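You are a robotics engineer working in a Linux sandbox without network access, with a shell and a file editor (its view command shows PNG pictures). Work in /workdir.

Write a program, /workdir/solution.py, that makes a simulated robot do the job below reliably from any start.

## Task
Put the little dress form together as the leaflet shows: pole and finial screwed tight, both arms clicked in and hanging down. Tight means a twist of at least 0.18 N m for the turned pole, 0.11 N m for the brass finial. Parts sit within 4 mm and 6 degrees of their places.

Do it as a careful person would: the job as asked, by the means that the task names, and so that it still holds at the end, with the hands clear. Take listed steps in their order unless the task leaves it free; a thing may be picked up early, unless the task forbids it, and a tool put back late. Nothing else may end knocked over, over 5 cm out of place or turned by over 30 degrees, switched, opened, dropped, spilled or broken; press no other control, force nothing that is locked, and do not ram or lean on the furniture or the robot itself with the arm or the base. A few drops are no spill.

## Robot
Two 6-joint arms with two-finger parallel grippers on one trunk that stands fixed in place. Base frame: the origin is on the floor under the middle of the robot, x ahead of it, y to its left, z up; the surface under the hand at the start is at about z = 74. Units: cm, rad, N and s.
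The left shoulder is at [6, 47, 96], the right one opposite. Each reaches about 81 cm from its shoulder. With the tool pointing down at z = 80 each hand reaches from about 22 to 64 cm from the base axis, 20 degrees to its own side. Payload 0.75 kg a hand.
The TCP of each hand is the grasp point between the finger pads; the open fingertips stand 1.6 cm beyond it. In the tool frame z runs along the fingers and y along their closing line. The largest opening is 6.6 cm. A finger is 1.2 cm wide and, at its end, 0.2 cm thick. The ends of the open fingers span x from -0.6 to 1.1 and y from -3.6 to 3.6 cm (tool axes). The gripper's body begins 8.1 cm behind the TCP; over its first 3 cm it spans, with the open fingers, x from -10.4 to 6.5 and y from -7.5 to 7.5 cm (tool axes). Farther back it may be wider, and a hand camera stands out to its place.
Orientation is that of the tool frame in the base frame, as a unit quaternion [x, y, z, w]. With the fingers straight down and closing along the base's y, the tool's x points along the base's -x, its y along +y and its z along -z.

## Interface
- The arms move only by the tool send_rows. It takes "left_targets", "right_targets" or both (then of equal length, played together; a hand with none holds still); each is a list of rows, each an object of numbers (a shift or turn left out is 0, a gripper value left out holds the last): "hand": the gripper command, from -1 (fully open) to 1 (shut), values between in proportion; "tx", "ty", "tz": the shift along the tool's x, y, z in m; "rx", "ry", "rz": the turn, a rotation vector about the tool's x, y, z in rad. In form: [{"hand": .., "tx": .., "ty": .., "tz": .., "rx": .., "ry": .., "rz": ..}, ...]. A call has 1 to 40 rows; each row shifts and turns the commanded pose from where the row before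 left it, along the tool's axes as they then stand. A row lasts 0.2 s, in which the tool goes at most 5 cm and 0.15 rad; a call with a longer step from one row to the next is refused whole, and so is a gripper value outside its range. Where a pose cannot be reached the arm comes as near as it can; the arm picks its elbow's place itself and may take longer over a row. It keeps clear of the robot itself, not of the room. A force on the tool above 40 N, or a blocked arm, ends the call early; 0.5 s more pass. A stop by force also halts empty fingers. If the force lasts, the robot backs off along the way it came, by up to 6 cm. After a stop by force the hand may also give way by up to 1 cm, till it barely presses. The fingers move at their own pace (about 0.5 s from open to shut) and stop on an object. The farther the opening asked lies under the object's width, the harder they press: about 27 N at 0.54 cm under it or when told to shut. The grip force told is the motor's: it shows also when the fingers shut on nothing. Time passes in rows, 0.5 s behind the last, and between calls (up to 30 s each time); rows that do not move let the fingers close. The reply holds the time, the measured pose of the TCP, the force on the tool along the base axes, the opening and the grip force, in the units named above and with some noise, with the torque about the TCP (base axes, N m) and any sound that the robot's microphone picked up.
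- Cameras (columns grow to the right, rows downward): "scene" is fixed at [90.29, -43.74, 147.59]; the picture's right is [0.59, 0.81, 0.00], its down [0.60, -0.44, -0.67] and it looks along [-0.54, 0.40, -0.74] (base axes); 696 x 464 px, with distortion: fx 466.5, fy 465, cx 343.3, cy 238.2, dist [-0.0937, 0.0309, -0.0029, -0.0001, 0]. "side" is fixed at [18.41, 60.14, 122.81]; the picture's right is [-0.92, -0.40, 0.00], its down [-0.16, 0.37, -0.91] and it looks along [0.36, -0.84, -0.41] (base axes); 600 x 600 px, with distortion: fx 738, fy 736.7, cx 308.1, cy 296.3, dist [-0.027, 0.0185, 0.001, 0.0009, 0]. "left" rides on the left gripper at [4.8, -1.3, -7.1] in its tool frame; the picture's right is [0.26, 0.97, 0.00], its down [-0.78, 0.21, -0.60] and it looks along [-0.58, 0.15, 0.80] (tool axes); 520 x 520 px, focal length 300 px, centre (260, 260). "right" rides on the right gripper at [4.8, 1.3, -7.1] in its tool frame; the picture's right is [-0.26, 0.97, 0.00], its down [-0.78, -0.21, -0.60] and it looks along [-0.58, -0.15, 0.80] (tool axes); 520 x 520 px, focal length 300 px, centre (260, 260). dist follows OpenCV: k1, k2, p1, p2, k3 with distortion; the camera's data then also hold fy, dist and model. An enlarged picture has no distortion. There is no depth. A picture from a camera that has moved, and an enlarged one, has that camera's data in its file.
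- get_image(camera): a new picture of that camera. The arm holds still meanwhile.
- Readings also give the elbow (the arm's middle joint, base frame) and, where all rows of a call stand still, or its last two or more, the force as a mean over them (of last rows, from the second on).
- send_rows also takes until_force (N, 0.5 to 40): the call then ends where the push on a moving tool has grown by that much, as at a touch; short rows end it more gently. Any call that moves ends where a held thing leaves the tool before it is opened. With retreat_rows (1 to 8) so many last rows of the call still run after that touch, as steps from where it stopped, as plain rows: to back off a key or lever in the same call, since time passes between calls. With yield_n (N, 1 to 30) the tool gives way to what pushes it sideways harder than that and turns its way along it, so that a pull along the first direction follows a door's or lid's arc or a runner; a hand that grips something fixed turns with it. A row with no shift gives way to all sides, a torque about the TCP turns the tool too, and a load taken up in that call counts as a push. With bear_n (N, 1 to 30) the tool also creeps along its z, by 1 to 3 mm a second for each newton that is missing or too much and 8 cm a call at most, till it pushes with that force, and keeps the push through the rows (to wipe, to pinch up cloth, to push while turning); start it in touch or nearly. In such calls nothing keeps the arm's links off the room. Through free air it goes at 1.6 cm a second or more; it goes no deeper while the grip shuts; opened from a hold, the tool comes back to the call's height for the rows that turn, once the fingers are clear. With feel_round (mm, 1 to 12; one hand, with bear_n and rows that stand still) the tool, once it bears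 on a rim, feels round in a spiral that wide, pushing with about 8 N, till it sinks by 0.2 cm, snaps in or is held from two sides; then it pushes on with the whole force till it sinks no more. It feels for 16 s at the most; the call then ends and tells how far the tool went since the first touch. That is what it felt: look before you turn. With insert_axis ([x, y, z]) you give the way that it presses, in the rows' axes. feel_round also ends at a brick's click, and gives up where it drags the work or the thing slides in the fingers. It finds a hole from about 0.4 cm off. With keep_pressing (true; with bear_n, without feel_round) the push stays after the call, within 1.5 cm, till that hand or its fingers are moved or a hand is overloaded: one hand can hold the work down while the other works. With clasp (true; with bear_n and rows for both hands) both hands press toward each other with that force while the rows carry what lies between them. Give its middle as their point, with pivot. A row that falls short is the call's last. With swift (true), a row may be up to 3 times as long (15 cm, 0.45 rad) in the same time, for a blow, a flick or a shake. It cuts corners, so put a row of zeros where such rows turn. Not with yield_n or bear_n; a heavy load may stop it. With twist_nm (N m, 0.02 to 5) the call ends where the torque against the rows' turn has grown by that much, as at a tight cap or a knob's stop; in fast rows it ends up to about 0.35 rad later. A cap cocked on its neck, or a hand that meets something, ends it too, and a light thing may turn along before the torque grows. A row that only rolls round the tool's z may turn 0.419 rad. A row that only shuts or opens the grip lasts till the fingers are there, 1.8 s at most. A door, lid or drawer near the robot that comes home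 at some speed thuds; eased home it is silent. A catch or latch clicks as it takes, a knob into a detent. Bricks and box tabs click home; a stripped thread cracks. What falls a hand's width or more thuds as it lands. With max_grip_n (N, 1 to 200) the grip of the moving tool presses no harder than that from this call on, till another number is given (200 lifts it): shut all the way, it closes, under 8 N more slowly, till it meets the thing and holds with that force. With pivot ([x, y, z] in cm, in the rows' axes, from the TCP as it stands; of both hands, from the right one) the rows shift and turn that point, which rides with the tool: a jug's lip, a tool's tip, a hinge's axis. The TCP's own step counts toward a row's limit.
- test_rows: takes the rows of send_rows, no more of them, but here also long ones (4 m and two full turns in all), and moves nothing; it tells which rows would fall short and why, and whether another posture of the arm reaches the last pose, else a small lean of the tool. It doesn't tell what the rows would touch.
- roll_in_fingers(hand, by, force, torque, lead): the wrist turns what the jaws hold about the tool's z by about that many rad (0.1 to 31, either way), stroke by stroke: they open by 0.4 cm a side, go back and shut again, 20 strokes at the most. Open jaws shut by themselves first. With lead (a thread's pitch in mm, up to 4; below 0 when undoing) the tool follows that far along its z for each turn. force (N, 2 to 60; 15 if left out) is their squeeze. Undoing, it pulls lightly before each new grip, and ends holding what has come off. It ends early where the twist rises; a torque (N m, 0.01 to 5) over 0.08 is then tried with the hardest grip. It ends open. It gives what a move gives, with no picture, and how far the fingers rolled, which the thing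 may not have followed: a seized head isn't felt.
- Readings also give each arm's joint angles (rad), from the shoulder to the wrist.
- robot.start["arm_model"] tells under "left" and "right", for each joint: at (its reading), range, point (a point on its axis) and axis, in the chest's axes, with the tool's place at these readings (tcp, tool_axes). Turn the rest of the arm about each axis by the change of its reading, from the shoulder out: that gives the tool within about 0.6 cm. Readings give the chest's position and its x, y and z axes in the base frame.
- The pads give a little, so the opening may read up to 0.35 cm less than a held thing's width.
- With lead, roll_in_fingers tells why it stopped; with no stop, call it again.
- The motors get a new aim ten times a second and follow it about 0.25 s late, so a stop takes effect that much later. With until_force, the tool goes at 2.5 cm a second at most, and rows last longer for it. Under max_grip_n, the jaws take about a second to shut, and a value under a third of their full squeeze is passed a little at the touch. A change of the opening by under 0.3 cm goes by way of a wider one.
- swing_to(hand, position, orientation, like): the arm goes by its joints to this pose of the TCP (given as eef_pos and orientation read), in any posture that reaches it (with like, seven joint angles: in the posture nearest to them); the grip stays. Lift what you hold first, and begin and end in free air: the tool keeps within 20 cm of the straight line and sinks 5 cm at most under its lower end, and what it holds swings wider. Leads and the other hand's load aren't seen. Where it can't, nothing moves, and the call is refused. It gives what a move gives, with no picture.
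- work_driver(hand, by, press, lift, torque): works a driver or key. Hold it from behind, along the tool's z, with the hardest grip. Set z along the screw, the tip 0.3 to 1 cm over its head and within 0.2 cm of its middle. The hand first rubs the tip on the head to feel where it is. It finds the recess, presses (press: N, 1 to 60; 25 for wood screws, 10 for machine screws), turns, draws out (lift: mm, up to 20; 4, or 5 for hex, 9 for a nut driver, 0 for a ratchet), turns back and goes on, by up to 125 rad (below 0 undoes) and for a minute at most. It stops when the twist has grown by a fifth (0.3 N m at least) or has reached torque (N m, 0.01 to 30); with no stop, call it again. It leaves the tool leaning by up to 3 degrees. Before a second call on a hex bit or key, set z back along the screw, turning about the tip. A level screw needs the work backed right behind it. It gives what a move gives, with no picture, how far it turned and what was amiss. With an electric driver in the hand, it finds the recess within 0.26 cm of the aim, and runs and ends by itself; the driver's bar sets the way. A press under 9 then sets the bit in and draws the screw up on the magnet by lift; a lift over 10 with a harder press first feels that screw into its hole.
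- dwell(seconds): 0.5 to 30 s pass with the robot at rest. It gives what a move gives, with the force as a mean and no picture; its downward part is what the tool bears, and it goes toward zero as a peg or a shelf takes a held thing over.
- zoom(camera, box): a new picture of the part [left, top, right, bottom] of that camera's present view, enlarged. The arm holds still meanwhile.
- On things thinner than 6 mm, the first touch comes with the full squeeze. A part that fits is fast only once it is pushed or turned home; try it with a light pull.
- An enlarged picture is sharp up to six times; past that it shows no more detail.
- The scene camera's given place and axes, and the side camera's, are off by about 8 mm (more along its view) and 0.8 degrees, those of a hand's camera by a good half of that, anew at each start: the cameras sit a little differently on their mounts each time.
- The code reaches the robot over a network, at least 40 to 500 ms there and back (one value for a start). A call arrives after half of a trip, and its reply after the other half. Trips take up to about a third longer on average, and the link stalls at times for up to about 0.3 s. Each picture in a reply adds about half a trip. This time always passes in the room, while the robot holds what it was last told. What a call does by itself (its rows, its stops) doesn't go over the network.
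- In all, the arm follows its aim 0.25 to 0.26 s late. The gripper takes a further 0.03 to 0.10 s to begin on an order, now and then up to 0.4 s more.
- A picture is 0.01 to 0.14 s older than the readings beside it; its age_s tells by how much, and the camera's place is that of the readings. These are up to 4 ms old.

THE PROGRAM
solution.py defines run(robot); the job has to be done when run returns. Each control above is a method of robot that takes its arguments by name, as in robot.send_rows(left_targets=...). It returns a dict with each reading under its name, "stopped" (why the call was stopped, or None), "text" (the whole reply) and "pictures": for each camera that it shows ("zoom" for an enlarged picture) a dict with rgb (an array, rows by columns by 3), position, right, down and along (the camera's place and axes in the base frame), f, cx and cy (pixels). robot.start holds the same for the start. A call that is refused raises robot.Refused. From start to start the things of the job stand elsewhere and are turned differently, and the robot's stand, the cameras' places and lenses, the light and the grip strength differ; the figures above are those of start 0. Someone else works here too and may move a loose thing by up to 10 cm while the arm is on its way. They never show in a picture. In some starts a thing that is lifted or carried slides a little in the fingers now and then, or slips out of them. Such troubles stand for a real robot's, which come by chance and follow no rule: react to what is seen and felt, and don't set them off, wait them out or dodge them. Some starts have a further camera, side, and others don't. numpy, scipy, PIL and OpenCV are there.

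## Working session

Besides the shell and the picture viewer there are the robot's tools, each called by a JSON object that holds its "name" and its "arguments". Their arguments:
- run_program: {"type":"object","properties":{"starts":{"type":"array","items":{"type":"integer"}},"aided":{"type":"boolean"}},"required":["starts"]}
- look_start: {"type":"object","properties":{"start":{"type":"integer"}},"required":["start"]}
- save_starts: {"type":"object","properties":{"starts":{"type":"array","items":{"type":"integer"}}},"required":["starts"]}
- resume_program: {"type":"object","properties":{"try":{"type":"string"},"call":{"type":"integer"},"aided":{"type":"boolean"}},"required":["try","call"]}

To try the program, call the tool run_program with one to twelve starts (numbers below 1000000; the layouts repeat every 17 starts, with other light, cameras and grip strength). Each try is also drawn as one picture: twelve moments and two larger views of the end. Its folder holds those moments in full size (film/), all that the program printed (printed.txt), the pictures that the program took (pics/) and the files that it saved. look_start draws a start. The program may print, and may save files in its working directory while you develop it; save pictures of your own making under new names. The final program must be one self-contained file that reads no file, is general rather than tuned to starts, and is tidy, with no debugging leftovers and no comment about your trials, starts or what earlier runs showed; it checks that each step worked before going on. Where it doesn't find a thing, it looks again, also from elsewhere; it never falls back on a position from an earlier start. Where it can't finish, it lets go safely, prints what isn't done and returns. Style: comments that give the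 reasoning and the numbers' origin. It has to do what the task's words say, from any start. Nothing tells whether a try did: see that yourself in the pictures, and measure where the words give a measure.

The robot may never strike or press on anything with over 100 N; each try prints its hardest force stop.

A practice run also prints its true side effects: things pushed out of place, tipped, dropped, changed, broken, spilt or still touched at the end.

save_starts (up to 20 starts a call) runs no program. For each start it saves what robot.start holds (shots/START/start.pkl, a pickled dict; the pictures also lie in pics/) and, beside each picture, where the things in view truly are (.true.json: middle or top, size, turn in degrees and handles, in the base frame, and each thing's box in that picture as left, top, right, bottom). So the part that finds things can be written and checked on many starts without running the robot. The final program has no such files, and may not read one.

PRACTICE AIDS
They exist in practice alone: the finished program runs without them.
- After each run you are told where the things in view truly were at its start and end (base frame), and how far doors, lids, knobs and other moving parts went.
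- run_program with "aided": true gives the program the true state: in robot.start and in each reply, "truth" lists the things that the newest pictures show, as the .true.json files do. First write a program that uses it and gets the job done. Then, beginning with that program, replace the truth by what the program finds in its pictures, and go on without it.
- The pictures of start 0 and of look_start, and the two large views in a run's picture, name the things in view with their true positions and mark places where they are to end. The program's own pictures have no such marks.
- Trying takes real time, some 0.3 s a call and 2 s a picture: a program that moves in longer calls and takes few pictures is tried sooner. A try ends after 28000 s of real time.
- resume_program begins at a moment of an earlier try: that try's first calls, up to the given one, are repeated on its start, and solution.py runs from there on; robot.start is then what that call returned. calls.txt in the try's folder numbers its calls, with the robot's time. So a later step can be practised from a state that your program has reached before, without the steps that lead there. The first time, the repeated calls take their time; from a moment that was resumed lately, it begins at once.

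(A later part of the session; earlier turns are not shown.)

```bash
cd /workdir && cat $(ls -d runs/* | tail -1)/log.txt | cut -c1-250
```

```text
[29 0s] cpu 0.07513097699999999 1.1000512138522234 right [ 0.587  1.057  0.873  0.413  1.621 -2.294] [ 1.064  1.122  0.743 -0.006  0.817  0.066]
[30 87s]    r 31 rows follow [ 45.04 -12.71  82.36] F [-8.3 -4.9  0.3] Mz 0.0 gap 6.6 0.0
[31 87s] v031_right f589 foot 0.94/2/0.9 d[0.09 0.12 0.1 ], cap 0.99/0/0.9, finial 0.94/0/0.9
[32 88s]    r 1 rows grip [ 45.02 -12.82  82.3 ] F [0.1 1.6 1.3] Mz 0.03 gap 2.81 0.1
[33 90s]    r 8 rows follow [ 43.53 -12.63  78.85] F [ 3.4  2.4 -0.9] Mz 0.04 gap 2.81 0.0
[34 90s] v034_right f482 foot 0.94/1/0.8, finial 0.94/0/0.5
[35 92s]    r 6 rows follow [ 42.6  -12.2   78.24] F [-2.3 -1.7  0. ] Mz -0.03 gap 2.81 0.1
[36 94s]    r 5 rows follow [ 42.74 -12.11  78.15] F [2.9 2.4 3.5] Mz 0.01 gap 2.82 0.4
[37 95s]    r 5 rows follow [ 42.74 -12.1   78.15] F [2.4 0.9 3.1] Mz 0.03 gap 2.82 0.5
[38 96s]    r 1 rows grip [ 42.79 -12.2   78.15] F [-1.3 -2.1  2.3] Mz 0.0 gap 0.53 26.6
[39 99s]    r 8 rows follow [ 42.63 -12.46  79.72] F [ 8.1  5.4 -8.6] Mz -0.02 gap 0.53 27.2
[40 100s]    r 6 rows follow [ 42.7  -12.35  80.98] F [ 3.2  1.4 -8.9] Mz -0.03 gap 0.53 26.5
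[41 100s] v041_right f415 foot 0.97/0/0.6
[41 100s]    iron foot est [ 42.2  -12.16  78.83] est-true [0.   0.04 0.03] tilt est 0.2 true 0 yaw -92.0
[43 113s]    r 55 rows follow [37.57 12.29 81.09] F [ -7.1 -10.6  -6.2] Mz 0.0 gap 0.53 27.1
[44 113s] v044_right f438 foot 0.95/1/0.6
[45 116s]    r 7 rows follow [37.93 12.45 78.6 ] F [-2.3 -3.6 -6.8] Mz 0.01 gap 0.53 27.4
[46 117s]    r 5 rows follow [37.84 12.49 78.61] F [ 3.8  6.5 -8.2] Mz 0.02 gap 0.53 27.6
[47 119s]    r 5 rows follow [37.65 12.41 78.41] F [ 2.8  6.4 -9.5] Mz -0.03 gap 0.53 26.8
[48 120s]    r 1 rows push [37.65 12.47 78.44] F [ 0.   1.2 -6.4] Mz -0.03 gap 0.53 26.6
[49 120s]    r 1 rows push [37.66 12.56 78.51] F [-3.9 -5.4 -5.4] Mz -0.04 gap 0.53 27.0
[50 121s]    r 1 rows grip [37.86 12.94 79.07] F [-0.4 -1.6 -0.5] Mz -0.07 gap 1.73 0.0
[51 124s]    r 8 rows follow [36.76 10.87 83.46] F [ 4.3  8.  -0.8] Mz 0.02 gap 1.73 0.0
[52 124s] v052_right f559 foot 0.97/2/0.8 d[ 0.04 -0.05  0.11]
[52 124s] True
[52 124s]    iron foot est [37.96 13.   76.  ] est-true [-0.14 -0.1   0.  ] tilt est 0.0 true 0 yaw 165.0
[53 125s] CHECKPOINT foot 53
[53 125s] 0.8826638028945384 left [-0.662  1.138  0.722 -0.194  0.984  0.527] [-0.734  0.525  1.875 -0.406  0.482  0.852]
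[54 133s]    r 37 rows follow [ 33.23 -39.1  111.08] F [ 1.2 -0.3  1.8] Mz 0.03 gap 1.73 0.1
[55 140s]    l 31 rows follow [54.49  6.56 80.42] F [-7.3  5.1  0.6] Mz 0.04 gap 6.6 0.1
[56 140s] v056_left f940 dish 0.93/12/1.0 d[-0.2   0.03  0.2 ], collar 0.98/1/0.1
[57 142s]    l 5 rows follow [54.15  6.45 79.98] F [ 4.9 -2.5 -1.5] Mz -0.05 gap 6.6 0.0
[58 143s]    l 1 rows grip [54.14  6.45 80.  ] F [ 3.7 -3.1 -2.5] Mz -0.02 gap 6.6 0.0
[59 145s]    l 7 rows follow [54.64  5.39 78.21] F [-4.9  3.4  0.6] Mz -0.03 gap 6.6 0.1
[60 145s] v060_left f804 dish 0.94/2/1.0, collar 0.91/2/0.2
[61 147s]    l 7 rows follow [54.89  4.8  76.33] F [-8.3  6.7  1.3] Mz -0.01 gap 6.6 0.0
[62 149s]    l 5 rows follow [54.84  4.71 75.84] F [-8.7  6.6  1.8] Mz 0.08 gap 6.6 0.0
[63 150s]    l 5 rows follow [54.94  4.7  75.84] F [ 5.1 -3.1  2.5] Mz -0.12 gap 6.6 0.1
[64 152s]    l 1 rows grip [54.84  4.75 75.92] F [-1.4  1.2  0.6] Mz 0.01 gap 5.47 26.7
[65 154s]    l 8 rows follow [54.4   5.06 77.71] F [ 1.6 -1.6 -2.5] Mz -0.03 gap 5.47 26.6
[66 156s]    l 6 rows follow [54.91  4.58 79.27] F [ 3.2 -3.2 -2.3] Mz 0.0 gap 5.47 26.8
[67 156s] v067_left f593 collar 0.80/1/0.4, dish 0.90/0/0.9
[67 156s]    pin dish est [55.04  4.4  78.02] est-true [-0.06  0.2  -0.08] tilt est 0.9 true 1 yaw 69.0
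[68 162s]    l 22 rows follow [37.97 13.4  82.53] F [ 1.6 -1.  -1.7] Mz -0.02 gap 5.47 27.2
[69 163s]    l 6 rows follow [37.94 13.24 81.27] F [ 0.   0.6 -0.6] Mz -0.03 gap 5.47 26.9
[70 165s]    l 5 rows follow [37.65 13.39 80.72] F [-0.5  1.  -0.5] Mz 0.0 gap 5.47 26.6
[71 165s] v071_left f446 dish 0.89/1/0.9, foot 0.93/3/0.5 d[0.13 0.17 0.05], pole 0.94/1/0.3
[72 173s]    r 34 rows follow [28.98  3.45 88.13] F [ 0.  -0.8  0.2] Mz -0.02 gap 6.6 0.1
[72 173s] aim True
[73 173s] v073_right f1609 foot 0.91/4/0.3 d[-0.05 -0.08  0.12], dish 0.95/6/0.6 d[-0.04 -0.14  0.02]
[73 173s] rel [0.32 0.14 4.75] sd [0.024 0.024 0.027 0.003 0.003 0.054] inhand [0.36 0.03 1.9 ] [-0.337 -0.    -0.942]
[73 173s]    pin dish est [37.7  13.06 79.38] est-true [-0.1   0.06 -0.12] tilt est 0.5 true 0 yaw 60.0
[73 173s]    iron foot est [38.03 13.11 76.  ] est-true [-0.07  0.01  0.  ] tilt est 0.0 true 0 yaw 165.0
[74 174s]    l 5 rows follow [37.88 13.28 80.09] F [ 0.3  0.6 -1.7] Mz -0.02 gap 5.47 26.6
[75 176s]    l 5 rows follow [37.78 13.5  79.96] F [-0.2 -0.7 -2.3] Mz 0.04 gap 5.47 26.6
[76 178s]    l 5 rows follow [38.03 13.41 80.13] F [ 0.5  0.3 -1.5] Mz -0.05 gap 5.47 26.6
[77 179s]    l 5 rows follow [37.91 13.35 80.11] F [ 1.7 -1.6 -2.3] Mz 0.07 gap 5.47 26.2
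[77 179s] settle 0.1144905514593816
[78 179s] v078_right f1642 foot 0.92/2/0.3, dish 0.94/3/0.6
[78 179s] rel [0.03 0.05 4.21] sd [0.035 0.033 0.034 0.003 0.003 0.054] inhand [0.36 0.02 1.9 ] [-0.337 -0.001 -0.942]
[78 179s]    pin dish est [38.   13.08 78.84] est-true [-0.    0.08 -0.06] tilt est 0.2 true 0 yaw 60.0
[78 179s]    iron foot est [38.03 13.11 76.  ] est-true [-0.07  0.01  0.  ] tilt est 0.0 true 0 yaw 165.0
[79 181s] CHECKPOINT dishhover 79
[80 181s]    l 1 rows push [37.91 13.19 80.11] F [-1.7  0.5  1.2] Mz 0.0 gap 5.47 26.9
[81 182s]    l 1 rows push [37.93 13.17 79.9 ] F [-1.4  0.8  2. ] Mz 0.01 gap 5.47 26.9
[82 183s]    l 1 rows push [38.01 13.21 79.81] F [-3.1  3.7  6.4] Mz 0.01 gap 5.47 26.3
[82 183s] push 0.3075997592586913
[83 183s] v083_right f1139 foot 0.95/1/0.7, dish 0.93/10/0.6
[83 183s]    pin dish est [38.11 12.91 78.54] est-true [-0.09  0.01 -0.06] tilt est 0.6 true 0 yaw 60.0
[83 183s]    iron foot est [38.04 13.1  76.  ] est-true [-0.06  0.    0.  ] tilt est 0.0 true 0 yaw 165.0
[83 183s] rel [-0.12  0.18  3.91]
[84 184s]    l 1 rows grip [38.03 13.22 79.71] F [-0.9  1.6  1.8] Mz 0.04 gap 6.6 0.1
[85 187s]    l 8 rows follow [37.35 14.95 83.65] F [ 0.5 -0.4 -1.1] Mz -0.01 gap 6.6 0.0
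[86 187s] v086_right f1115 foot 0.97/1/0.6, dish 0.96/0/1.0
[86 187s]    pin dish est [38.03 13.09 76.85] est-true [-0.07 -0.01 -0.05] tilt est 0.0 true 0 yaw 62.0
[86 187s]    iron foot est [38.04 13.1  76.  ] est-true [-0.06 -0.    0.  ] tilt est 0.0 true 0 yaw 165.0
[86 187s] rel [-0.01  0.01  2.22]
[87 188s] CHECKPOINT dish 87
```

```bash
cd /workdir && wc -l src/* dev/* && cat src/00_head* src/10_geometry* src/20_solids* src/25_shapes*
```

```text
     8 src/00_head.py
   133 src/10_geometry.py
   148 src/20_solids.py
    36 src/25_shapes.py
   182 src/30_picture.py
   110 src/40_belief.py
   194 src/50_hand.py
   189 src/60_room.py
   133 src/70_sight.py
   184 src/80_skills.py
    54 dev/ba.py
    56 dev/ba2.py
    18 dev/base0.py
     9 dev/build.py
    19 dev/e1.py
    18 dev/e2.py
    39 dev/e3.py
    96 dev/harness.py
    57 dev/kin.py
    13 dev/lib.py
    68 dev/rig.py
     8 dev/shapes0.py
    11 dev/sheet.py
    22 dev/t_arm.py
    29 dev/t_ba.py
    15 dev/t_cal.py
    35 dev/t_ekf.py
    34 dev/t_err.py
     8 dev/t_fk.py
    35 dev/t_fric.py
    17 dev/t_grip.py
    15 dev/t_prof.py
    22 dev/t_torso.py
   134 dev/vis0.py
  2149 total
"""Put the little dress form together, in the leaflet's order."""
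import itertools
from collections import namedtuple

import cv2
import numpy as np
from scipy.spatial import ConvexHull
from scipy.spatial.transform import Rotation
# ---------------------------------------------------------------------------------------------
# Geometry and kinematics. Poses are 4x4 matrices, lengths cm, angles rad.
# ---------------------------------------------------------------------------------------------
UP = np.array([0.0, 0.0, 1.0])
DEG = np.pi / 180
TABLE_Z = 74.0


def unit(v):
    v = np.asarray(v, float)
    return v / (np.linalg.norm(v, axis=-1, keepdims=True) + 1e-12)


def about(axis, angle):
    """Rotation matrices about coordinate axis 0, 1 or 2; angle may be an array."""
    angle = np.asarray(angle, float)
    i, j = (axis + 1) % 3, (axis + 2) % 3
    R = np.zeros(angle.shape + (3, 3))
    R[..., axis, axis] = 1
    R[..., i, i] = R[..., j, j] = np.cos(angle)
    R[..., j, i] = np.sin(angle)
    R[..., i, j] = -np.sin(angle)
    return R


def turn(vector):
    return cv2.Rodrigues(np.asarray(vector, float))[0]


def turn_of(R):
    return Rotation.from_matrix(R).as_rotvec()


def turn_between(a, b):
    """The smallest rotation that takes direction a to direction b."""
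    axis = np.cross(a, b)
    return turn(unit(axis) * np.arctan2(np.linalg.norm(axis), np.dot(a, b)))


def angle_between(a, b):
    return np.arctan2(np.linalg.norm(np.cross(a, b)), np.dot(a, b))


def heading(v):
    return np.arctan2(v[1], v[0])


def level(azimuth):
    return np.array([np.cos(azimuth), np.sin(azimuth), 0.0])


def frame(p=(0, 0, 0), R=np.eye(3)):
    T = np.zeros(np.shape(R)[:-2] + (4, 4))
    T[..., :3, :3], T[..., :3, 3], T[..., 3, 3] = R, p, 1
    return T


def inverse(T):
    return frame(-T[:3, 3] @ T[:3, :3], T[:3, :3].T)


def carry(T, points):
    """Points given in frame T, expressed in T's parent frame."""
    return np.asarray(points, float) @ T[:3, :3].T + T[:3, 3]


def shifted(T, shift):
    return frame(T[:3, 3] + shift, T[:3, :3])


def nudged(T, twist):
    """T shifted by twist[:3] and turned about its own origin by twist[3:], in parent axes."""
    return frame(T[:3, 3] + twist[:3], turn(twist[3:]) @ T[:3, :3])


def twist_between(A, B):
    return np.r_[B[:3, 3] - A[:3, 3], turn_of(B[:3, :3] @ A[:3, :3].T)]


def screws(axes, origin, point):
    """Twists (as columns) at `point` for unit shifts along, then turns about, three axes."""
    return np.block([[axes, np.cross(axes.T, point - origin).T], [np.zeros((3, 3)), axes]])


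# Link lengths as robot.start["arm_model"] gives them. The upper arm is cranked (30 by 6 cm).
UPPER_ARM, CRANK, FOREARM, HAND = 30.587, 0.1959, 30.004, 19.975
TOOL_AXES = np.array([[0, 0, 1.0], [0, 1, 0], [-1, 0, 0]])
SHOULDER = {"left": np.array([6, 47, 96.0]), "right": np.array([6, -47, 96.0])}
MIRROR = {"left": np.array([-1, 1, 1, -1, 1, -1.0]), "right": np.ones(6)}
JOINT_LOW = np.array([-3.054, -1.815, 0.035, -3.054, -1.832, -3.054])
JOINT_HIGH = np.array([3.054, 1.221, 3.106, 3.054, 2.199, 3.054])


def chain(shoulder, q):
    """Tool pose, elbow, wrist and the six joint axes; q may be a stack of postures."""
    q = np.moveaxis(np.asarray(q, float), -1, 0)
    waist = about(2, q[0])
    elbow = shoulder + (waist @ about(1, q[1] + CRANK))[..., 2] * UPPER_ARM
    forearm = waist @ about(1, q[1] + q[2] - np.pi / 2)
    wrist = elbow + forearm[..., 0] * FOREARM
    rolled = forearm @ about(0, q[3])
    R = rolled @ about(1, q[4]) @ about(0, q[5]) @ TOOL_AXES
    axes = [waist[..., 2], waist[..., 1], waist[..., 1], forearm[..., 0], rolled[..., 1], R[..., 2]]
    return frame(wrist + R[..., 2] * HAND, R), elbow, wrist, axes


def jacobian(shoulder, q, point=None):
    T, elbow, wrist, axes = chain(shoulder, q)
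    point = T[:3, 3] if point is None else point
    origins = np.array([shoulder, shoulder, elbow, wrist, wrist, wrist])
    return np.vstack([np.cross(axes, point - origins).T, np.transpose(axes)])


def solve_arm(shoulder, T):
    """Both elbow-up postures (wrist bent down, wrist bent up) for a tool pose, or none."""
    R = T[:3, :3]
    w = T[:3, 3] - R[:, 2] * HAND - shoulder
    d = np.linalg.norm(w)
    if not 5 < d < UPPER_ARM + FOREARM:
        return []
    q0 = heading(w)
    q1 = (np.arctan2(np.hypot(w[0], w[1]), w[2]) - CRANK
          - np.arccos((UPPER_ARM ** 2 + d * d - FOREARM ** 2) / (2 * UPPER_ARM * d)))
    q2 = np.pi + CRANK - np.arccos((UPPER_ARM ** 2 + FOREARM ** 2 - d * d) / (2 * UPPER_ARM * FOREARM))
    M = (about(2, q0) @ about(1, q1 + q2 - np.pi / 2)).T @ R @ TOOL_AXES.T
    bend = np.arccos(np.clip(M[0, 0], -1, 1))
    return [np.array([q0, q1, q2, np.arctan2(s * M[1, 0], -s * M[2, 0]), s * bend,
                      np.arctan2(s * M[0, 1], s * M[0, 2])]) for s in (1, -1)]


def tool_axes(azimuth, pitch=0.0, roll=0.0):
    """Fingers leaning from straight down toward `azimuth`; at roll 0 the camera trails below."""
    return about(2, azimuth) @ about(1, np.pi / 2 - pitch) @ about(0, roll) @ TOOL_AXES
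# ---------------------------------------------------------------------------------------------
# Solids: what edges they show to a camera and what they hide
# ---------------------------------------------------------------------------------------------
OUTLINE, CREASE, TAPE = 0, 1, 2


def section_terms(phi):
    """Terms of a cross-section's radius. The last is the torso's bust, on the -y side."""
    off_front = np.abs((phi + 1.5 * np.pi) % (2 * np.pi) - np.pi)
    return np.stack([np.ones_like(phi), np.sin(phi), np.cos(2 * phi), np.sin(3 * phi),
                     np.cos(4 * phi), np.exp(-((off_front - 0.42) / 0.33) ** 2)], -1)


class Lathe:
    """A solid round its z axis. Profile rows run up the outside and down a bore:
    (height, kind of edge there, radius, further terms of an unround section)."""
    CELLS = 50  # per cm, in the table that tells inside from outside

    def __init__(self, colour, profile, pose=np.eye(4)):
        self.colour, self.pose = colour, pose
        rows = np.array([list(row) + [0] * (8 - len(row)) for row in profile], float)
        self.z, self.kind, self.radius = rows[:, 0], rows[:, 1], rows[:, 2:]
        self.round = not self.radius[:, 1:].any()
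        self.floor = self.z.min() - 0.1
        corners = np.c_[self.radius[:, 0], self.z - self.floor] * self.CELLS
        table = np.zeros(corners.max(0).astype(int)[::-1] + 8, np.uint8)
        corners[self.radius[:, 0] == 0, 0] = -5
        cv2.fillPoly(table, [np.round(corners * 16).astype(np.int32)], 1, shift=4)
        # Shrunk a little, so that a point on the surface does not hide itself.
        self.inside = cv2.erode(table, np.ones((5, 5), np.uint8))
        self.middle = UP * (self.z.min() + self.z.max()) / 2
        self.reach = np.hypot(np.abs(self.radius).sum(1), self.z - self.middle[2]).max()
        self.run = np.r_[0, np.cumsum(np.hypot(np.diff(self.z), np.diff(self.radius[:, 0])))]

    def surface(self, k, phi):
        """Point, tangent round the axis and tangent along the profile at row k (fractional)."""
        i = np.clip(k.astype(int), 0, len(self.z) - 2)
        rise, growth = np.diff(self.z)[i], np.diff(self.radius, axis=0)[i]
        terms = self.radius[i] + growth * (k - i)[:, None]
        if self.round:
            r, r_phi, r_k = terms[:, 0], 0 * k, growth[:, 0]
        else:
            basis = section_terms(phi)
            r, r_k = (terms * basis).sum(1), (growth * basis).sum(1)
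            r_phi = ((terms * section_terms(phi + 1e-3)).sum(1) - r) / 1e-3
        c, s = np.cos(phi), np.sin(phi)
        return (np.c_[r * c, r * s, self.z[i] + rise * (k - i)],
                np.c_[r_phi * c - r * s, r_phi * s + r * c, 0 * k], np.c_[r_k * c, r_k * s, rise])

    def facing(self, k, phi, eye):
        point, round_axis, along = self.surface(k, phi)
        return (unit(np.cross(round_axis, along)) * unit(eye - point)).sum(1)

    def edge_spots(self, eye, gap):
        """(k, phi, kind, runs along the profile) of edges seen from eye, about gap apart."""
        last = len(self.z) - 1
        rings = [i for i in range(last) if self.radius[i, 0] > 0]
        counts = [max(8, int(2 * np.pi * self.radius[i, 0] / gap)) for i in rings]
        k = np.repeat(rings, counts).astype(float)
        phi = np.concatenate([(np.arange(n) + i % 2 / 2) * 2 * np.pi / n for i, n in zip(rings, counts)])
        below, above = (self.facing((k + d) % last, phi, eye) for d in (-1e-3, 1e-3))
        kind = np.where(below * above < 0, OUTLINE, self.kind[k.astype(int)])
        shown = (below * above < 0) | ((kind > 0) & (np.minimum(below, above) > 0.25 * (kind == TAPE)))
        # Between the rings the outline lies where the surface turns away from the eye.
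        steps = np.interp(np.arange(gap / 2, self.run[-1], gap), self.run, np.arange(last + 1))
        around = np.linspace(0, 2 * np.pi, 37)
        f = self.facing(np.repeat(steps, 37), np.tile(around, len(steps)), eye).reshape(-1, 37)
        i, j = np.nonzero(f[:, :-1] * f[:, 1:] < 0)
        limb = around[j] + around[1] * f[i, j] / (f[i, j] - f[i, j + 1])
        return (np.r_[k[shown], steps[i]], np.r_[phi[shown], limb], np.r_[kind[shown], 0 * i],
                np.r_[np.zeros(shown.sum(), bool), np.ones(len(i), bool)])

    def edges(self, eye, gap):
        k, phi, kind, lengthwise = self.edge_spots(carry(inverse(self.pose), eye), gap)
        point, round_axis, along = self.surface(k, phi)
        tangent = unit(np.where(lengthwise[:, None], along, round_axis))
        return carry(self.pose, point), tangent @ self.pose[:3, :3].T, kind

    def skin(self, eye, count=60):
        """Points spread over the side that faces the eye."""
        fine = np.linspace(0, len(self.z) - 1, 200)
        area = np.cumsum(np.gradient(np.interp(fine, np.arange(len(self.z)), self.run))
                         * np.interp(fine, np.arange(len(self.z)), self.radius[:, 0]) + 1e-9)
        k = np.interp((np.arange(count) + 0.5) / count * area[-1], area, fine)
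        phi = np.arange(count) * 2.39996  # the golden angle spreads them evenly
        front = self.facing(k, phi, carry(inverse(self.pose), eye)) > 0.35
        return carry(self.pose, self.surface(k[front], phi[front])[0])

    def hides(self, points, eye):
        back = inverse(self.pose)
        points, eye = carry(back, points), carry(back, eye)
        ray = unit(eye - points)
        nearest = ((self.middle - points) * ray).sum(1)
        half = np.sqrt(np.maximum(self.reach ** 2 + nearest ** 2 - ((self.middle - points) ** 2).sum(1), 0))
        start = np.maximum(nearest - half, 0.03)
        end = np.minimum(nearest + half, np.linalg.norm(eye - points, axis=1))
        hit = end > start
        if hit.any():
            t = start[hit, None] + (end - start)[hit, None] * np.linspace(0, 1, 50) ** 1.5
            x, y, z = np.moveaxis(points[hit, None] + ray[hit, None] * t[..., None], -1, 0)
            r = np.hypot(x, y)
            if not self.round:
                terms = np.stack([np.interp(z, self.z[1:-1], c[1:-1]) for c in self.radius.T], -1)
                r *= terms[..., 0] / (terms * section_terms(np.arctan2(y, x))).sum(-1)
            rows, columns = self.inside.shape
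            hit[hit] = self.inside[np.clip(np.rint((z - self.floor) * self.CELLS).astype(int), 0, rows - 1),
                                   np.minimum(np.rint(r * self.CELLS).astype(int), columns - 1)].any(1)
        return hit


class Block:
    """A convex solid given by its corners."""

    def __init__(self, corners):
        self.corners = np.array(corners, float)
        hull = ConvexHull(self.corners)
        self.planes = np.unique(hull.equations.round(4), axis=0)
        ridges = {tuple(sorted(pair)) for face in hull.simplices for pair in itertools.combinations(face, 2)}
        self.shell = np.vstack([np.linspace(a, b, int(np.linalg.norm(a - b) / 2.5) + 2)
                                for a, b in self.corners[np.array(list(ridges))]])
        self.shell = np.unique(self.shell.round(2), axis=0)

    def distance(self, points):
        """A lower bound of the distance from the solid; negative inside."""
        return (points @ self.planes[:, :3].T + self.planes[:, 3]).max(-1)

    def hides(self, points, eye, margin=0.08):
        a = points @ self.planes[:, :3].T + self.planes[:, 3] - margin
        b = self.planes[:, :3] @ eye + self.planes[:, 3] - margin
        crossing = a / np.where(a == b, 1, a - b)
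        enter, leave = np.where(a > 0, crossing, 0).max(1), np.where(b > 0, crossing, 1).min(1)
        return (enter < leave) & ~((a > 0) & (b > 0)).any(1)


def box(x, y, z):
    return Block(list(itertools.product(x, y, z)))


def hidden(points, eye, screens):
    """Which points lie behind one of the screens, each a (pose, solids) pair."""
    out = np.zeros(len(points), bool)
    for pose, solids in screens:
        back = inverse(pose)
        local, local_eye = carry(back, points), carry(back, eye)
        for solid in solids:
            if not out.all():
                out[~out] = solid.hides(local[~out], local_eye)
    return out
# The parts, measured from enlarged pictures. Each has its origin in the middle of its underside,
# but for the padded arm: its origin is where the peg leaves the washer, the peg runs along x.
FOOT = [Lathe("iron", [(0, 0, 0), (0, 0, 5.484), (0.402, 0, 5.476), (0.512, 0, 5.405), (1.27, 0, 2.697),
                       (1.851, 0, 1.715), (2.2, 1, 1.7), (2.2, 0, 0)]),
        Lathe("steel", [(2.2, 0, 0), (2.2, 1, 0.29), (3.864, 0, 0.29), (4, 0, 0.19), (4, 0, 0)])]
DISH = [Lathe("brass", [(0, 0, 0.39), (0, 0, 2.362), (0.308, 0, 2.781), (1.42, 1, 2.784), (1.42, 1, 2.634),
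                        (0.632, 1, 2.536), (0.424, 1, 0.339), (0, 0, 0.39)])]
POLE = [Lathe("wood", [(0, 0, 0), (0, 0, 1.368), (0.6, 0, 1.38), (1.12, 0, 0.9), (1.618, 0, 0.891),
                       (2.889, 0, 1.304), (3.593, 0, 1.283), (4.238, 0, 1.235), (5.212, 0, 0.906),
                       (5.86, 0, 0.79), (6.15, 0, 1.17), (6.45, 1, 1.19), (6.5, 0, 0)]),
        Lathe("steel", [(6.5, 0, 0), (6.5, 1, 0.5), (12.178, 0, 0.495), (12.6, 0, 0.294), (12.6, 0, 0)])]
COLLAR = [Lathe("brass", [(0, 0, 0.55), (0, 0, 1.354), (0.14, 0, 1.51), (1.221, 1, 1.504), (1.375, 1, 1.356),
                          (1.38, 1, 0.62), (1.271, 1, 0.54), (0, 0, 0.55)])]
CAP = [Lathe("wood", [(0, 0, 0.3), (0, 0, 1.374), (0.136, 0, 1.527), (0.854, 0, 1.532), (0.998, 0, 1.163),
                      (1.004, 1, 0.279), (0, 0, 0.3)])]
FINIAL = [Lathe("brass", [(0, 0, 0), (0, 0, 0.831), (0.237, 0, 0.848), (0.633, 0, 0.601), (0.993, 0, 0.638),
                          (1.42, 0, 1.136), (2.337, 0, 1.206), (3.063, 0, 0.515), (3.584, 0, 0.102), (3.6, 0, 0)])]
SOCKET = np.array([5.0, 0.1, 15.48])  # mouth of the hole in the shoulder on the torso's +x side
TORSO = [Lathe("linen", [(0, 0, 0), (0, 0, 3.83, 0.08, 0.58, 0, 0.07), (1.2, 0, 3.95, 0.1, 0.6, 0, 0.07),
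                         (2.56, 2, 4.03, 0.12, 0.61, 0.01, 0.07), (4.2, 0, 3.62, 0.13, 0.58, 0, 0.06),
                         (6.0, 0, 3.03, 0.08, 0.48, 0, 0.06), (7.72, 2, 2.59, 0, 0.35, 0, 0.04),
                         (9.4, 0, 2.77, -0.06, 0.37, 0, 0.04), (11, 0, 3.07, -0.17, 0.42, -0.05, 0, 0.22),
                         (12.46, 2, 3.31, -0.2, 0.53, -0.07, 0.03, 0.75), (14, 0, 3.25, -0.24, 0.61, 0, 0, 0.09),
                         (15.6, 0, 2.92, 0.03, 0.88, 0.09, 0.11), (16.8, 0, 2.5, 0.25, 1.01, 0.13, 0.26),
                         (17.6, 0, 1.87, 0.15, 0.55, 0.08, 0.08), (18.38, 2, 1.4, 0.1, 0.01),
                         (20, 1, 1.31, 0, 0.01), (20, 0, 0)]),
         Lathe("brass", [(20, 0, 0), (20, 1, 0.235), (21.81, 0, 0.235), (21.9, 0, 0.16), (21.9, 0, 0)])]
TORSO += [Lathe("wood", [(3.6, 0, 0.31), (3.92, 0, 1.045), (4.92, 1, 1.05), (5, 0, 0.97), (5, 0, 0.44),
                         (4.87, 1, 0.31), (3.6, 0, 0.31)], frame(SOCKET * [0, 1, 1], about(1, s * np.pi / 2)))
          for s in (1, -1)]
ARM = [Lathe("linen", [(-14.55, 0, 0), (-14.52, 0, 0.22), (-14.3, 0, 0.5), (-13.84, 0, 0.63), (-7, 0, 0.87),
                       (0, 0, 1.08), (0.51, 0, 0.95), (0.82, 0, 0.69), (1, 0, 0.3), (1, 0, 0)],
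             frame((-1.11, 0, 0.4), about(1, 0.074))),
       Lathe("wood", [(-0.6, 0, 0), (-0.6, 0, 0.95), (0, 1, 0.95), (0, 0, 0)], frame(R=about(1, np.pi / 2))),
       Lathe("brass", [(0, 0, 0), (0, 1, 0.295), (0.74, 0, 0.29), (0.98, 0, 0.15), (0.98, 0, 0)],
             frame(R=about(1, np.pi / 2)))]
```

```bash
cd /workdir && cat src/30_picture* src/40_belief*
```

```text
# ---------------------------------------------------------------------------------------------
# Pictures: fitting a known shape to the edges in one picture
# ---------------------------------------------------------------------------------------------
def camera_pose(picture):
    u, _, vt = np.linalg.svd(np.c_[picture["right"], picture["down"], picture["along"]])
    return frame(picture["position"], u @ vt)


class View:
    """A picture without distortion and the best present guess at its camera's pose."""

    def __init__(self, picture):
        self.rgb = np.ascontiguousarray(picture["rgb"])
        self.pose = camera_pose(picture)
        self.focal = float(picture["f"])
        self.centre = np.array([picture["cx"], picture["cy"]]) - 0.5  # pixel centres count from 0
        if picture.get("dist") is not None:
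            given, wanted = (np.array([[self.focal, 0, self.centre[0]], [0, fy, self.centre[1]], [0, 0, 1]])
                             for fy in (picture["fy"], self.focal))
            self.rgb = cv2.undistort(self.rgb, given, np.array(picture["dist"], float), None, wanted)
        self.size = np.array(self.rgb.shape[1::-1])
        # The root evens out the grain between dark and bright areas.
        self.tone = np.sqrt(cv2.GaussianBlur(self.rgb.astype(np.float32), (0, 0), 0.7) + 4)
        self.slope = [cv2.Sobel(self.tone, cv2.CV_32F, i, 1 - i, scale=1 / 8) for i in (1, 0)]
        self.grain = max(float(np.median(np.linalg.norm(self.slope[0][::4, ::4], axis=2))), 0.04)

    @property
    def eye(self):
        return self.pose[:3, 3]

    def project(self, points):
        local = (np.asarray(points, float) - self.eye) @ self.pose[:3, :3]
        return local[..., :2] / np.maximum(local[..., 2:], 1e-3) * self.focal + self.centre

    def ray(self, pixel):
        return unit(self.pose[:3, :3] @ np.r_[(pixel - self.centre) / self.focal, 1])

    def on_plane(self, pixel, z):
        ray = self.ray(pixel)
        return self.eye + ray * (z - self.eye[2]) / min(ray[2], -1e-3)

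    def shows(self, points, screens=()):
        pixel = self.project(points)
        seen = ((pixel > 3) & (pixel < self.size - 4)).all(1)
        seen[seen] = ~hidden(points[seen], self.eye, screens)
        return seen

    def pixel_rates(self, points, origin):
        """How the points' pixels move with a twist about origin: shape (n, 2, 6)."""
        R = self.pose[:3, :3]
        local = (points - self.eye) @ R
        by_shift = (R.T[:2] - (local[:, :2] / local[:, 2:])[..., None] * R[:, 2]) \
            * (self.focal / local[:, 2])[:, None, None]
        return np.concatenate([by_shift, np.cross((points - origin)[:, None], by_shift)], 2)

    def edge_strength(self, pixel, normal, kind, reach, tape_px):
        """Strength of an edge (or of a dark line) in half-pixel steps along each normal."""
        steps = np.arange(-reach, reach + 0.1, 0.5)
        tangent = normal[:, ::-1] * [-1, 1]

        def sample(image, rows=slice(None), offset=0.0):
            line = pixel[rows, None] + normal[rows, None] * (steps + offset)[:, None]
            return sum(cv2.remap(image, (line + d * tangent[rows, None]).astype(np.float32), None,
                                 cv2.INTER_LINEAR, borderMode=cv2.BORDER_REPLICATE) for d in (-1.5, 0, 1.5)) / 3

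        gx, gy = sample(self.slope[0]), sample(self.slope[1])
        across, along = (((gx * d[:, :1, None] + gy * d[:, 1:, None]) ** 2).sum(2) for d in (normal, tangent))
        strength = np.sqrt(np.maximum(across - 3 * along, 0))
        tape = kind == TAPE
        if tape.any():
            one, middle, other = (sample(self.tone, tape, d).sum(2) for d in (-tape_px, 0, tape_px))
            strength[tape] = np.maximum(np.minimum(one, other) - middle, 0) / 4
        return steps, strength


class Edges:
    """The edges that a shape at `pose` would show in a view."""

    def __init__(self, view, solids, pose, screens, spacing=5):
        distance = np.linalg.norm(pose[:3, 3] - view.eye)
        self.px_per_cm = view.focal / distance
        eye = carry(inverse(pose), view.eye)
        gap = max(spacing / self.px_per_cm, 0.08)
        points, tangent, kind = map(np.concatenate, zip(*(solid.edges(eye, gap) for solid in solids)))
        own = ~hidden(points, eye, [(np.eye(4), solids)])
        seen = own.copy()
        seen[own] = view.shows(carry(pose, points[own]), screens)
        self.share = seen.sum() / max(own.sum(), 1)
        self.points, self.tangent, self.kind = points[seen], tangent[seen], kind[seen]

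    def pixels(self, view, pose):
        pixel = view.project(carry(pose, self.points))
        tangent = unit(view.project(carry(pose, self.points + 0.01 * self.tangent)) - pixel)
        return pixel, tangent[:, ::-1] * [1, -1]

    def peaks(self, view, pose, reach):
        """Pixels, normals, and for each the offsets and weights of the edges found nearby."""
        pixel, normal = self.pixels(view, pose)
        steps, s = view.edge_strength(pixel, normal, self.kind, reach, max(2.0, 0.12 * self.px_per_cm))
        a, b, c = s[:, :-2], s[:, 1:-1], s[:, 2:]
        peak = (b > a) & (b >= c)
        offset = steps[1:-1] + peak * 0.25 * (a - c) / np.minimum(a - 2 * b + c, -1e-6)
        # Clear of the grain counts most; among clear edges the stronger one is preferred.
        weight = peak * b ** 4 / (b ** 4 + (2.2 * view.grain) ** 4) * (0.5 + 0.5 * b / (b + 0.5))
        return pixel, normal, offset, weight


def nearest_edge(offset, weight, now, width):
    """Soft choice among the edges near each point: their mean offset and the trust in it."""
    pull = weight * np.exp(-0.5 * ((offset - now[:, None]) / width) ** 2)
    total = pull.sum(1)
    return (pull * offset).sum(1) / (total + 1e-9), total / (total + 0.15)


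def best_shift(view, pixel, normal, kind, spread):
    """The shift in the picture, within the 2x2 covariance `spread`, that lays most edges."""
    reach = min(3.2 * np.sqrt(np.linalg.eigvalsh(spread)[-1]), 200)
    scale = min(1.0, 30 / reach)
    n = int(reach * scale) + 1
    low, high = np.floor(pixel.min(0) - reach - 4).astype(int), np.ceil(pixel.max(0) + reach + 4).astype(int)
    low, high = np.maximum(low, 0), np.minimum(high, view.size)
    gx, gy = (g[low[1]:high[1], low[0]:high[0]] for g in view.slope)
    xx, xy, yy = (gx * gx).sum(2), (gx * gy).sum(2), (gy * gy).sum(2)
    direction = np.rint(np.arctan2(normal[:, 1], normal[:, 0]) / np.pi * 8).astype(int) % 8
    cells = np.rint((pixel - low + 0.5) * scale - 0.5).astype(int) + 2
    votes = np.zeros((2 * n + 1, 2 * n + 1))
    for d in np.unique(direction):
        c, s = np.cos(d * np.pi / 8), np.sin(d * np.pi / 8)
        across = c * c * xx + 2 * c * s * xy + s * s * yy
        power = np.maximum(across - 3 * (xx + yy - across), 0)
        support = cv2.dilate((power / (power + (4 * view.grain) ** 2)).astype(np.float32), np.ones((3, 3)))
        support = cv2.resize(support, None, fx=scale, fy=scale, interpolation=cv2.INTER_AREA)
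        support = np.pad(cv2.GaussianBlur(support, (0, 0), 0.8), n + 2)
        for x, y in cells[direction == d]:
            votes += support[y:y + 2 * n + 1, x:x + 2 * n + 1]
    shifts = np.stack(np.meshgrid(np.arange(-n, n + 1), np.arange(-n, n + 1)), -1) / scale
    unlikely = ((shifts @ np.linalg.inv(spread + np.eye(2))) * shifts).sum(-1)
    return shifts.reshape(-1, 2)[np.argmax(votes / len(kind) - 0.006 * unlikely)], 1 / scale


class Fit:
    """A shape fitted to a view, starting from a guess whose twist has covariance `prior`."""
    PIXEL_SD = 1.0  # neighbouring edge points share their errors, so each counts for little

    def __init__(self, view, solids, guess, prior, screens):
        self.pose, self.support, self.share, self.count = guess, 0.0, 0.0, 0
        edges = Edges(view, solids, guess, screens)
        self.share = edges.share
        if len(edges.points) < 10:
            return
        stiffness = np.linalg.inv(prior + 1e-10 * np.eye(6))
        rates = view.pixel_rates(carry(guess, edges.points), guess[:3, 3])
        mean = rates.mean(0)
        spread = mean @ prior @ mean.T
        width = np.sqrt(np.einsum("nij,jk,nik->", rates, prior, rates) / len(rates))
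        if width > 3:
            shift, cell = best_shift(view, *edges.pixels(view, guess), edges.kind, spread)
            gain = prior @ mean.T @ np.linalg.inv(spread + 0.25 * np.eye(2))
            self.pose = nudged(guess, gain @ shift)
            left = prior - gain @ mean @ prior
            width = max(1.5 * cell, np.sqrt(np.einsum("nij,jk,nik->", rates, left, rates) / len(rates)))
        widths = np.geomspace(np.clip(width, 1.5, 9), 0.8, 4 if width < 3 else 7)
        for step, width in enumerate(widths):
            if step in (0, 3) and np.abs(self.pose - guess).max() > 0.03:
                edges = Edges(view, solids, self.pose, screens)
                if len(edges.points) < 10:
                    return
            pixel, normal, offset, weight = edges.peaks(view, self.pose, np.ceil(2.5 * width + 1))
            rates = view.pixel_rates(carry(self.pose, edges.points), self.pose[:3, 3])
            J = np.einsum("ni,nij->nj", normal, rates)
            so_far, move = twist_between(guess, self.pose), np.zeros(6)
            for _ in range(3):
                target, trust = nearest_edge(offset, weight, J @ move, width)
                weighted = J.T * trust / max(width, self.PIXEL_SD) ** 2
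                self.information = weighted @ J
                self.evidence = weighted @ (target + J @ so_far)
                move = np.linalg.solve(self.information + stiffness, self.evidence) - so_far
            self.pose = nudged(self.pose, move)
        self.twist = so_far + move
        self.surprise = self.twist @ stiffness @ self.twist
        self.edges, self.share, self.count = edges, edges.share, len(trust)
        self.support = float(nearest_edge(offset, weight, J @ move, 0.9)[1].mean() / 0.85)
# ---------------------------------------------------------------------------------------------
# Belief: one Kalman filter over the arms' errors, the cameras' mounts and the parts' poses
# ---------------------------------------------------------------------------------------------
class Belief:
    """Holds the joint covariance. Each node keeps its own estimate and takes corrections."""

    def __init__(self):
        self.covariance, self.nodes = np.zeros((0, 0)), []

    def add(self, node, sd):
        node.belief, node.slot = self, len(self.covariance) + np.arange(len(sd))
        self.covariance = np.pad(self.covariance, (0, len(sd)))
        self.nodes.append(node)
        self.forget(node.slot, sd)

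    def forget(self, slot, sd):
        self.covariance[slot], self.covariance[:, slot] = 0, 0
        self.loosen(slot, sd)

    def loosen(self, slot, sd):
        self.covariance[slot, slot] += np.square(sd)

    def blank(self):
        return np.zeros((6, len(self.covariance)))

    def spread(self, H):
        return H @ self.covariance @ H.T

    def update(self, H, information, evidence):
        """Take in a measurement of H @ state, given in information form (may be singular)."""
        PH = self.covariance @ H.T
        gain = PH @ np.linalg.inv(np.eye(len(H)) + information @ H @ PH)
        self.covariance -= gain @ information @ PH.T
        self.covariance = (self.covariance + self.covariance.T) / 2
        change = gain @ evidence
        for node in self.nodes:
            node.correct(change[node.slot])


class Linkage:
    """Where an arm's tool truly is. The readings are off by joint offsets (the task's 2 to 6
    degrees) and by the place of the arm's base; a small wandering error covers the rest."""
    SD = np.r_[0.03, 0.02, 0.02, 0.05, 0.04, 0.04, [0.5] * 3, 0.007, 0.007, 1e-4]
    WANDER_SD = np.r_[[0.07] * 3, [0.003] * 3]

    def __init__(self, belief, side):
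        self.shoulder, self.joints = SHOULDER[side], np.zeros(6)
        self.errors = np.zeros(18)  # joint offsets, twist of the base, wandering twist of the tool
        belief.add(self, np.r_[self.SD, self.WANDER_SD])

    def correct(self, change):
        self.errors += change

    def base(self):
        return nudged(frame(self.shoulder), self.errors[6:12]) @ frame(-self.shoulder)

    def tool(self, q):
        T = self.base() @ chain(self.shoulder, q + self.errors[:6])[0]
        return frame(T[..., :3, 3] + self.errors[12:15], turn(self.errors[15:]) @ T[..., :3, :3])

    def postures(self, T):
        """The joint readings at which the tool truly is at T."""
        T = inverse(self.base()) @ nudged(T, -self.errors[12:])
        return [q - self.errors[:6] for q in solve_arm(self.shoulder, T)]

    @property
    def pose(self):
        return self.tool(self.joints)

    def sensitivity(self, point):
        H = self.belief.blank()
        H[:, self.slot] = np.hstack([jacobian(self.shoulder, self.joints + self.errors[:6], point),
                                     screws(np.eye(3), self.shoulder, point),
                                     screws(np.eye(3), self.pose[:3, 3], point)])
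        return H

    def moved_to(self, q):
        """The wandering error fades with the way that the joints have gone."""
        keep = np.exp(-np.abs(q - self.joints).sum() / 0.8)
        self.joints, slot = q, self.slot[12:]
        self.errors[12:] *= keep
        self.belief.covariance[slot] *= keep
        self.belief.covariance[:, slot] *= keep
        self.belief.loosen(slot, self.WANDER_SD * np.sqrt(1 - keep ** 2))


class Body:
    """A camera or a part. It rides on a parent (an arm or a part), or stands in the room."""

    def __init__(self, belief, parent, local, sd):
        self.parent, self.local = parent, local
        belief.add(self, sd)

    def correct(self, change):
        self.local = nudged(self.local, change)

    @property
    def pose(self):
        return self.local if self.parent is None else self.parent.pose @ self.local

    def sensitivity(self, point):
        H = self.belief.blank() if self.parent is None else self.parent.sensitivity(point)
        axes = np.eye(3) if self.parent is None else self.parent.pose[:3, :3]
        H[:, self.slot] = screws(axes, self.pose[:3, 3], point)
        return H

    def put(self, parent, pose, sd):
        """Start afresh at this pose in the room, from now on riding on parent."""
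        self.parent, self.local = parent, pose if parent is None else inverse(parent.pose) @ pose
        self.belief.forget(self.slot, sd)
```

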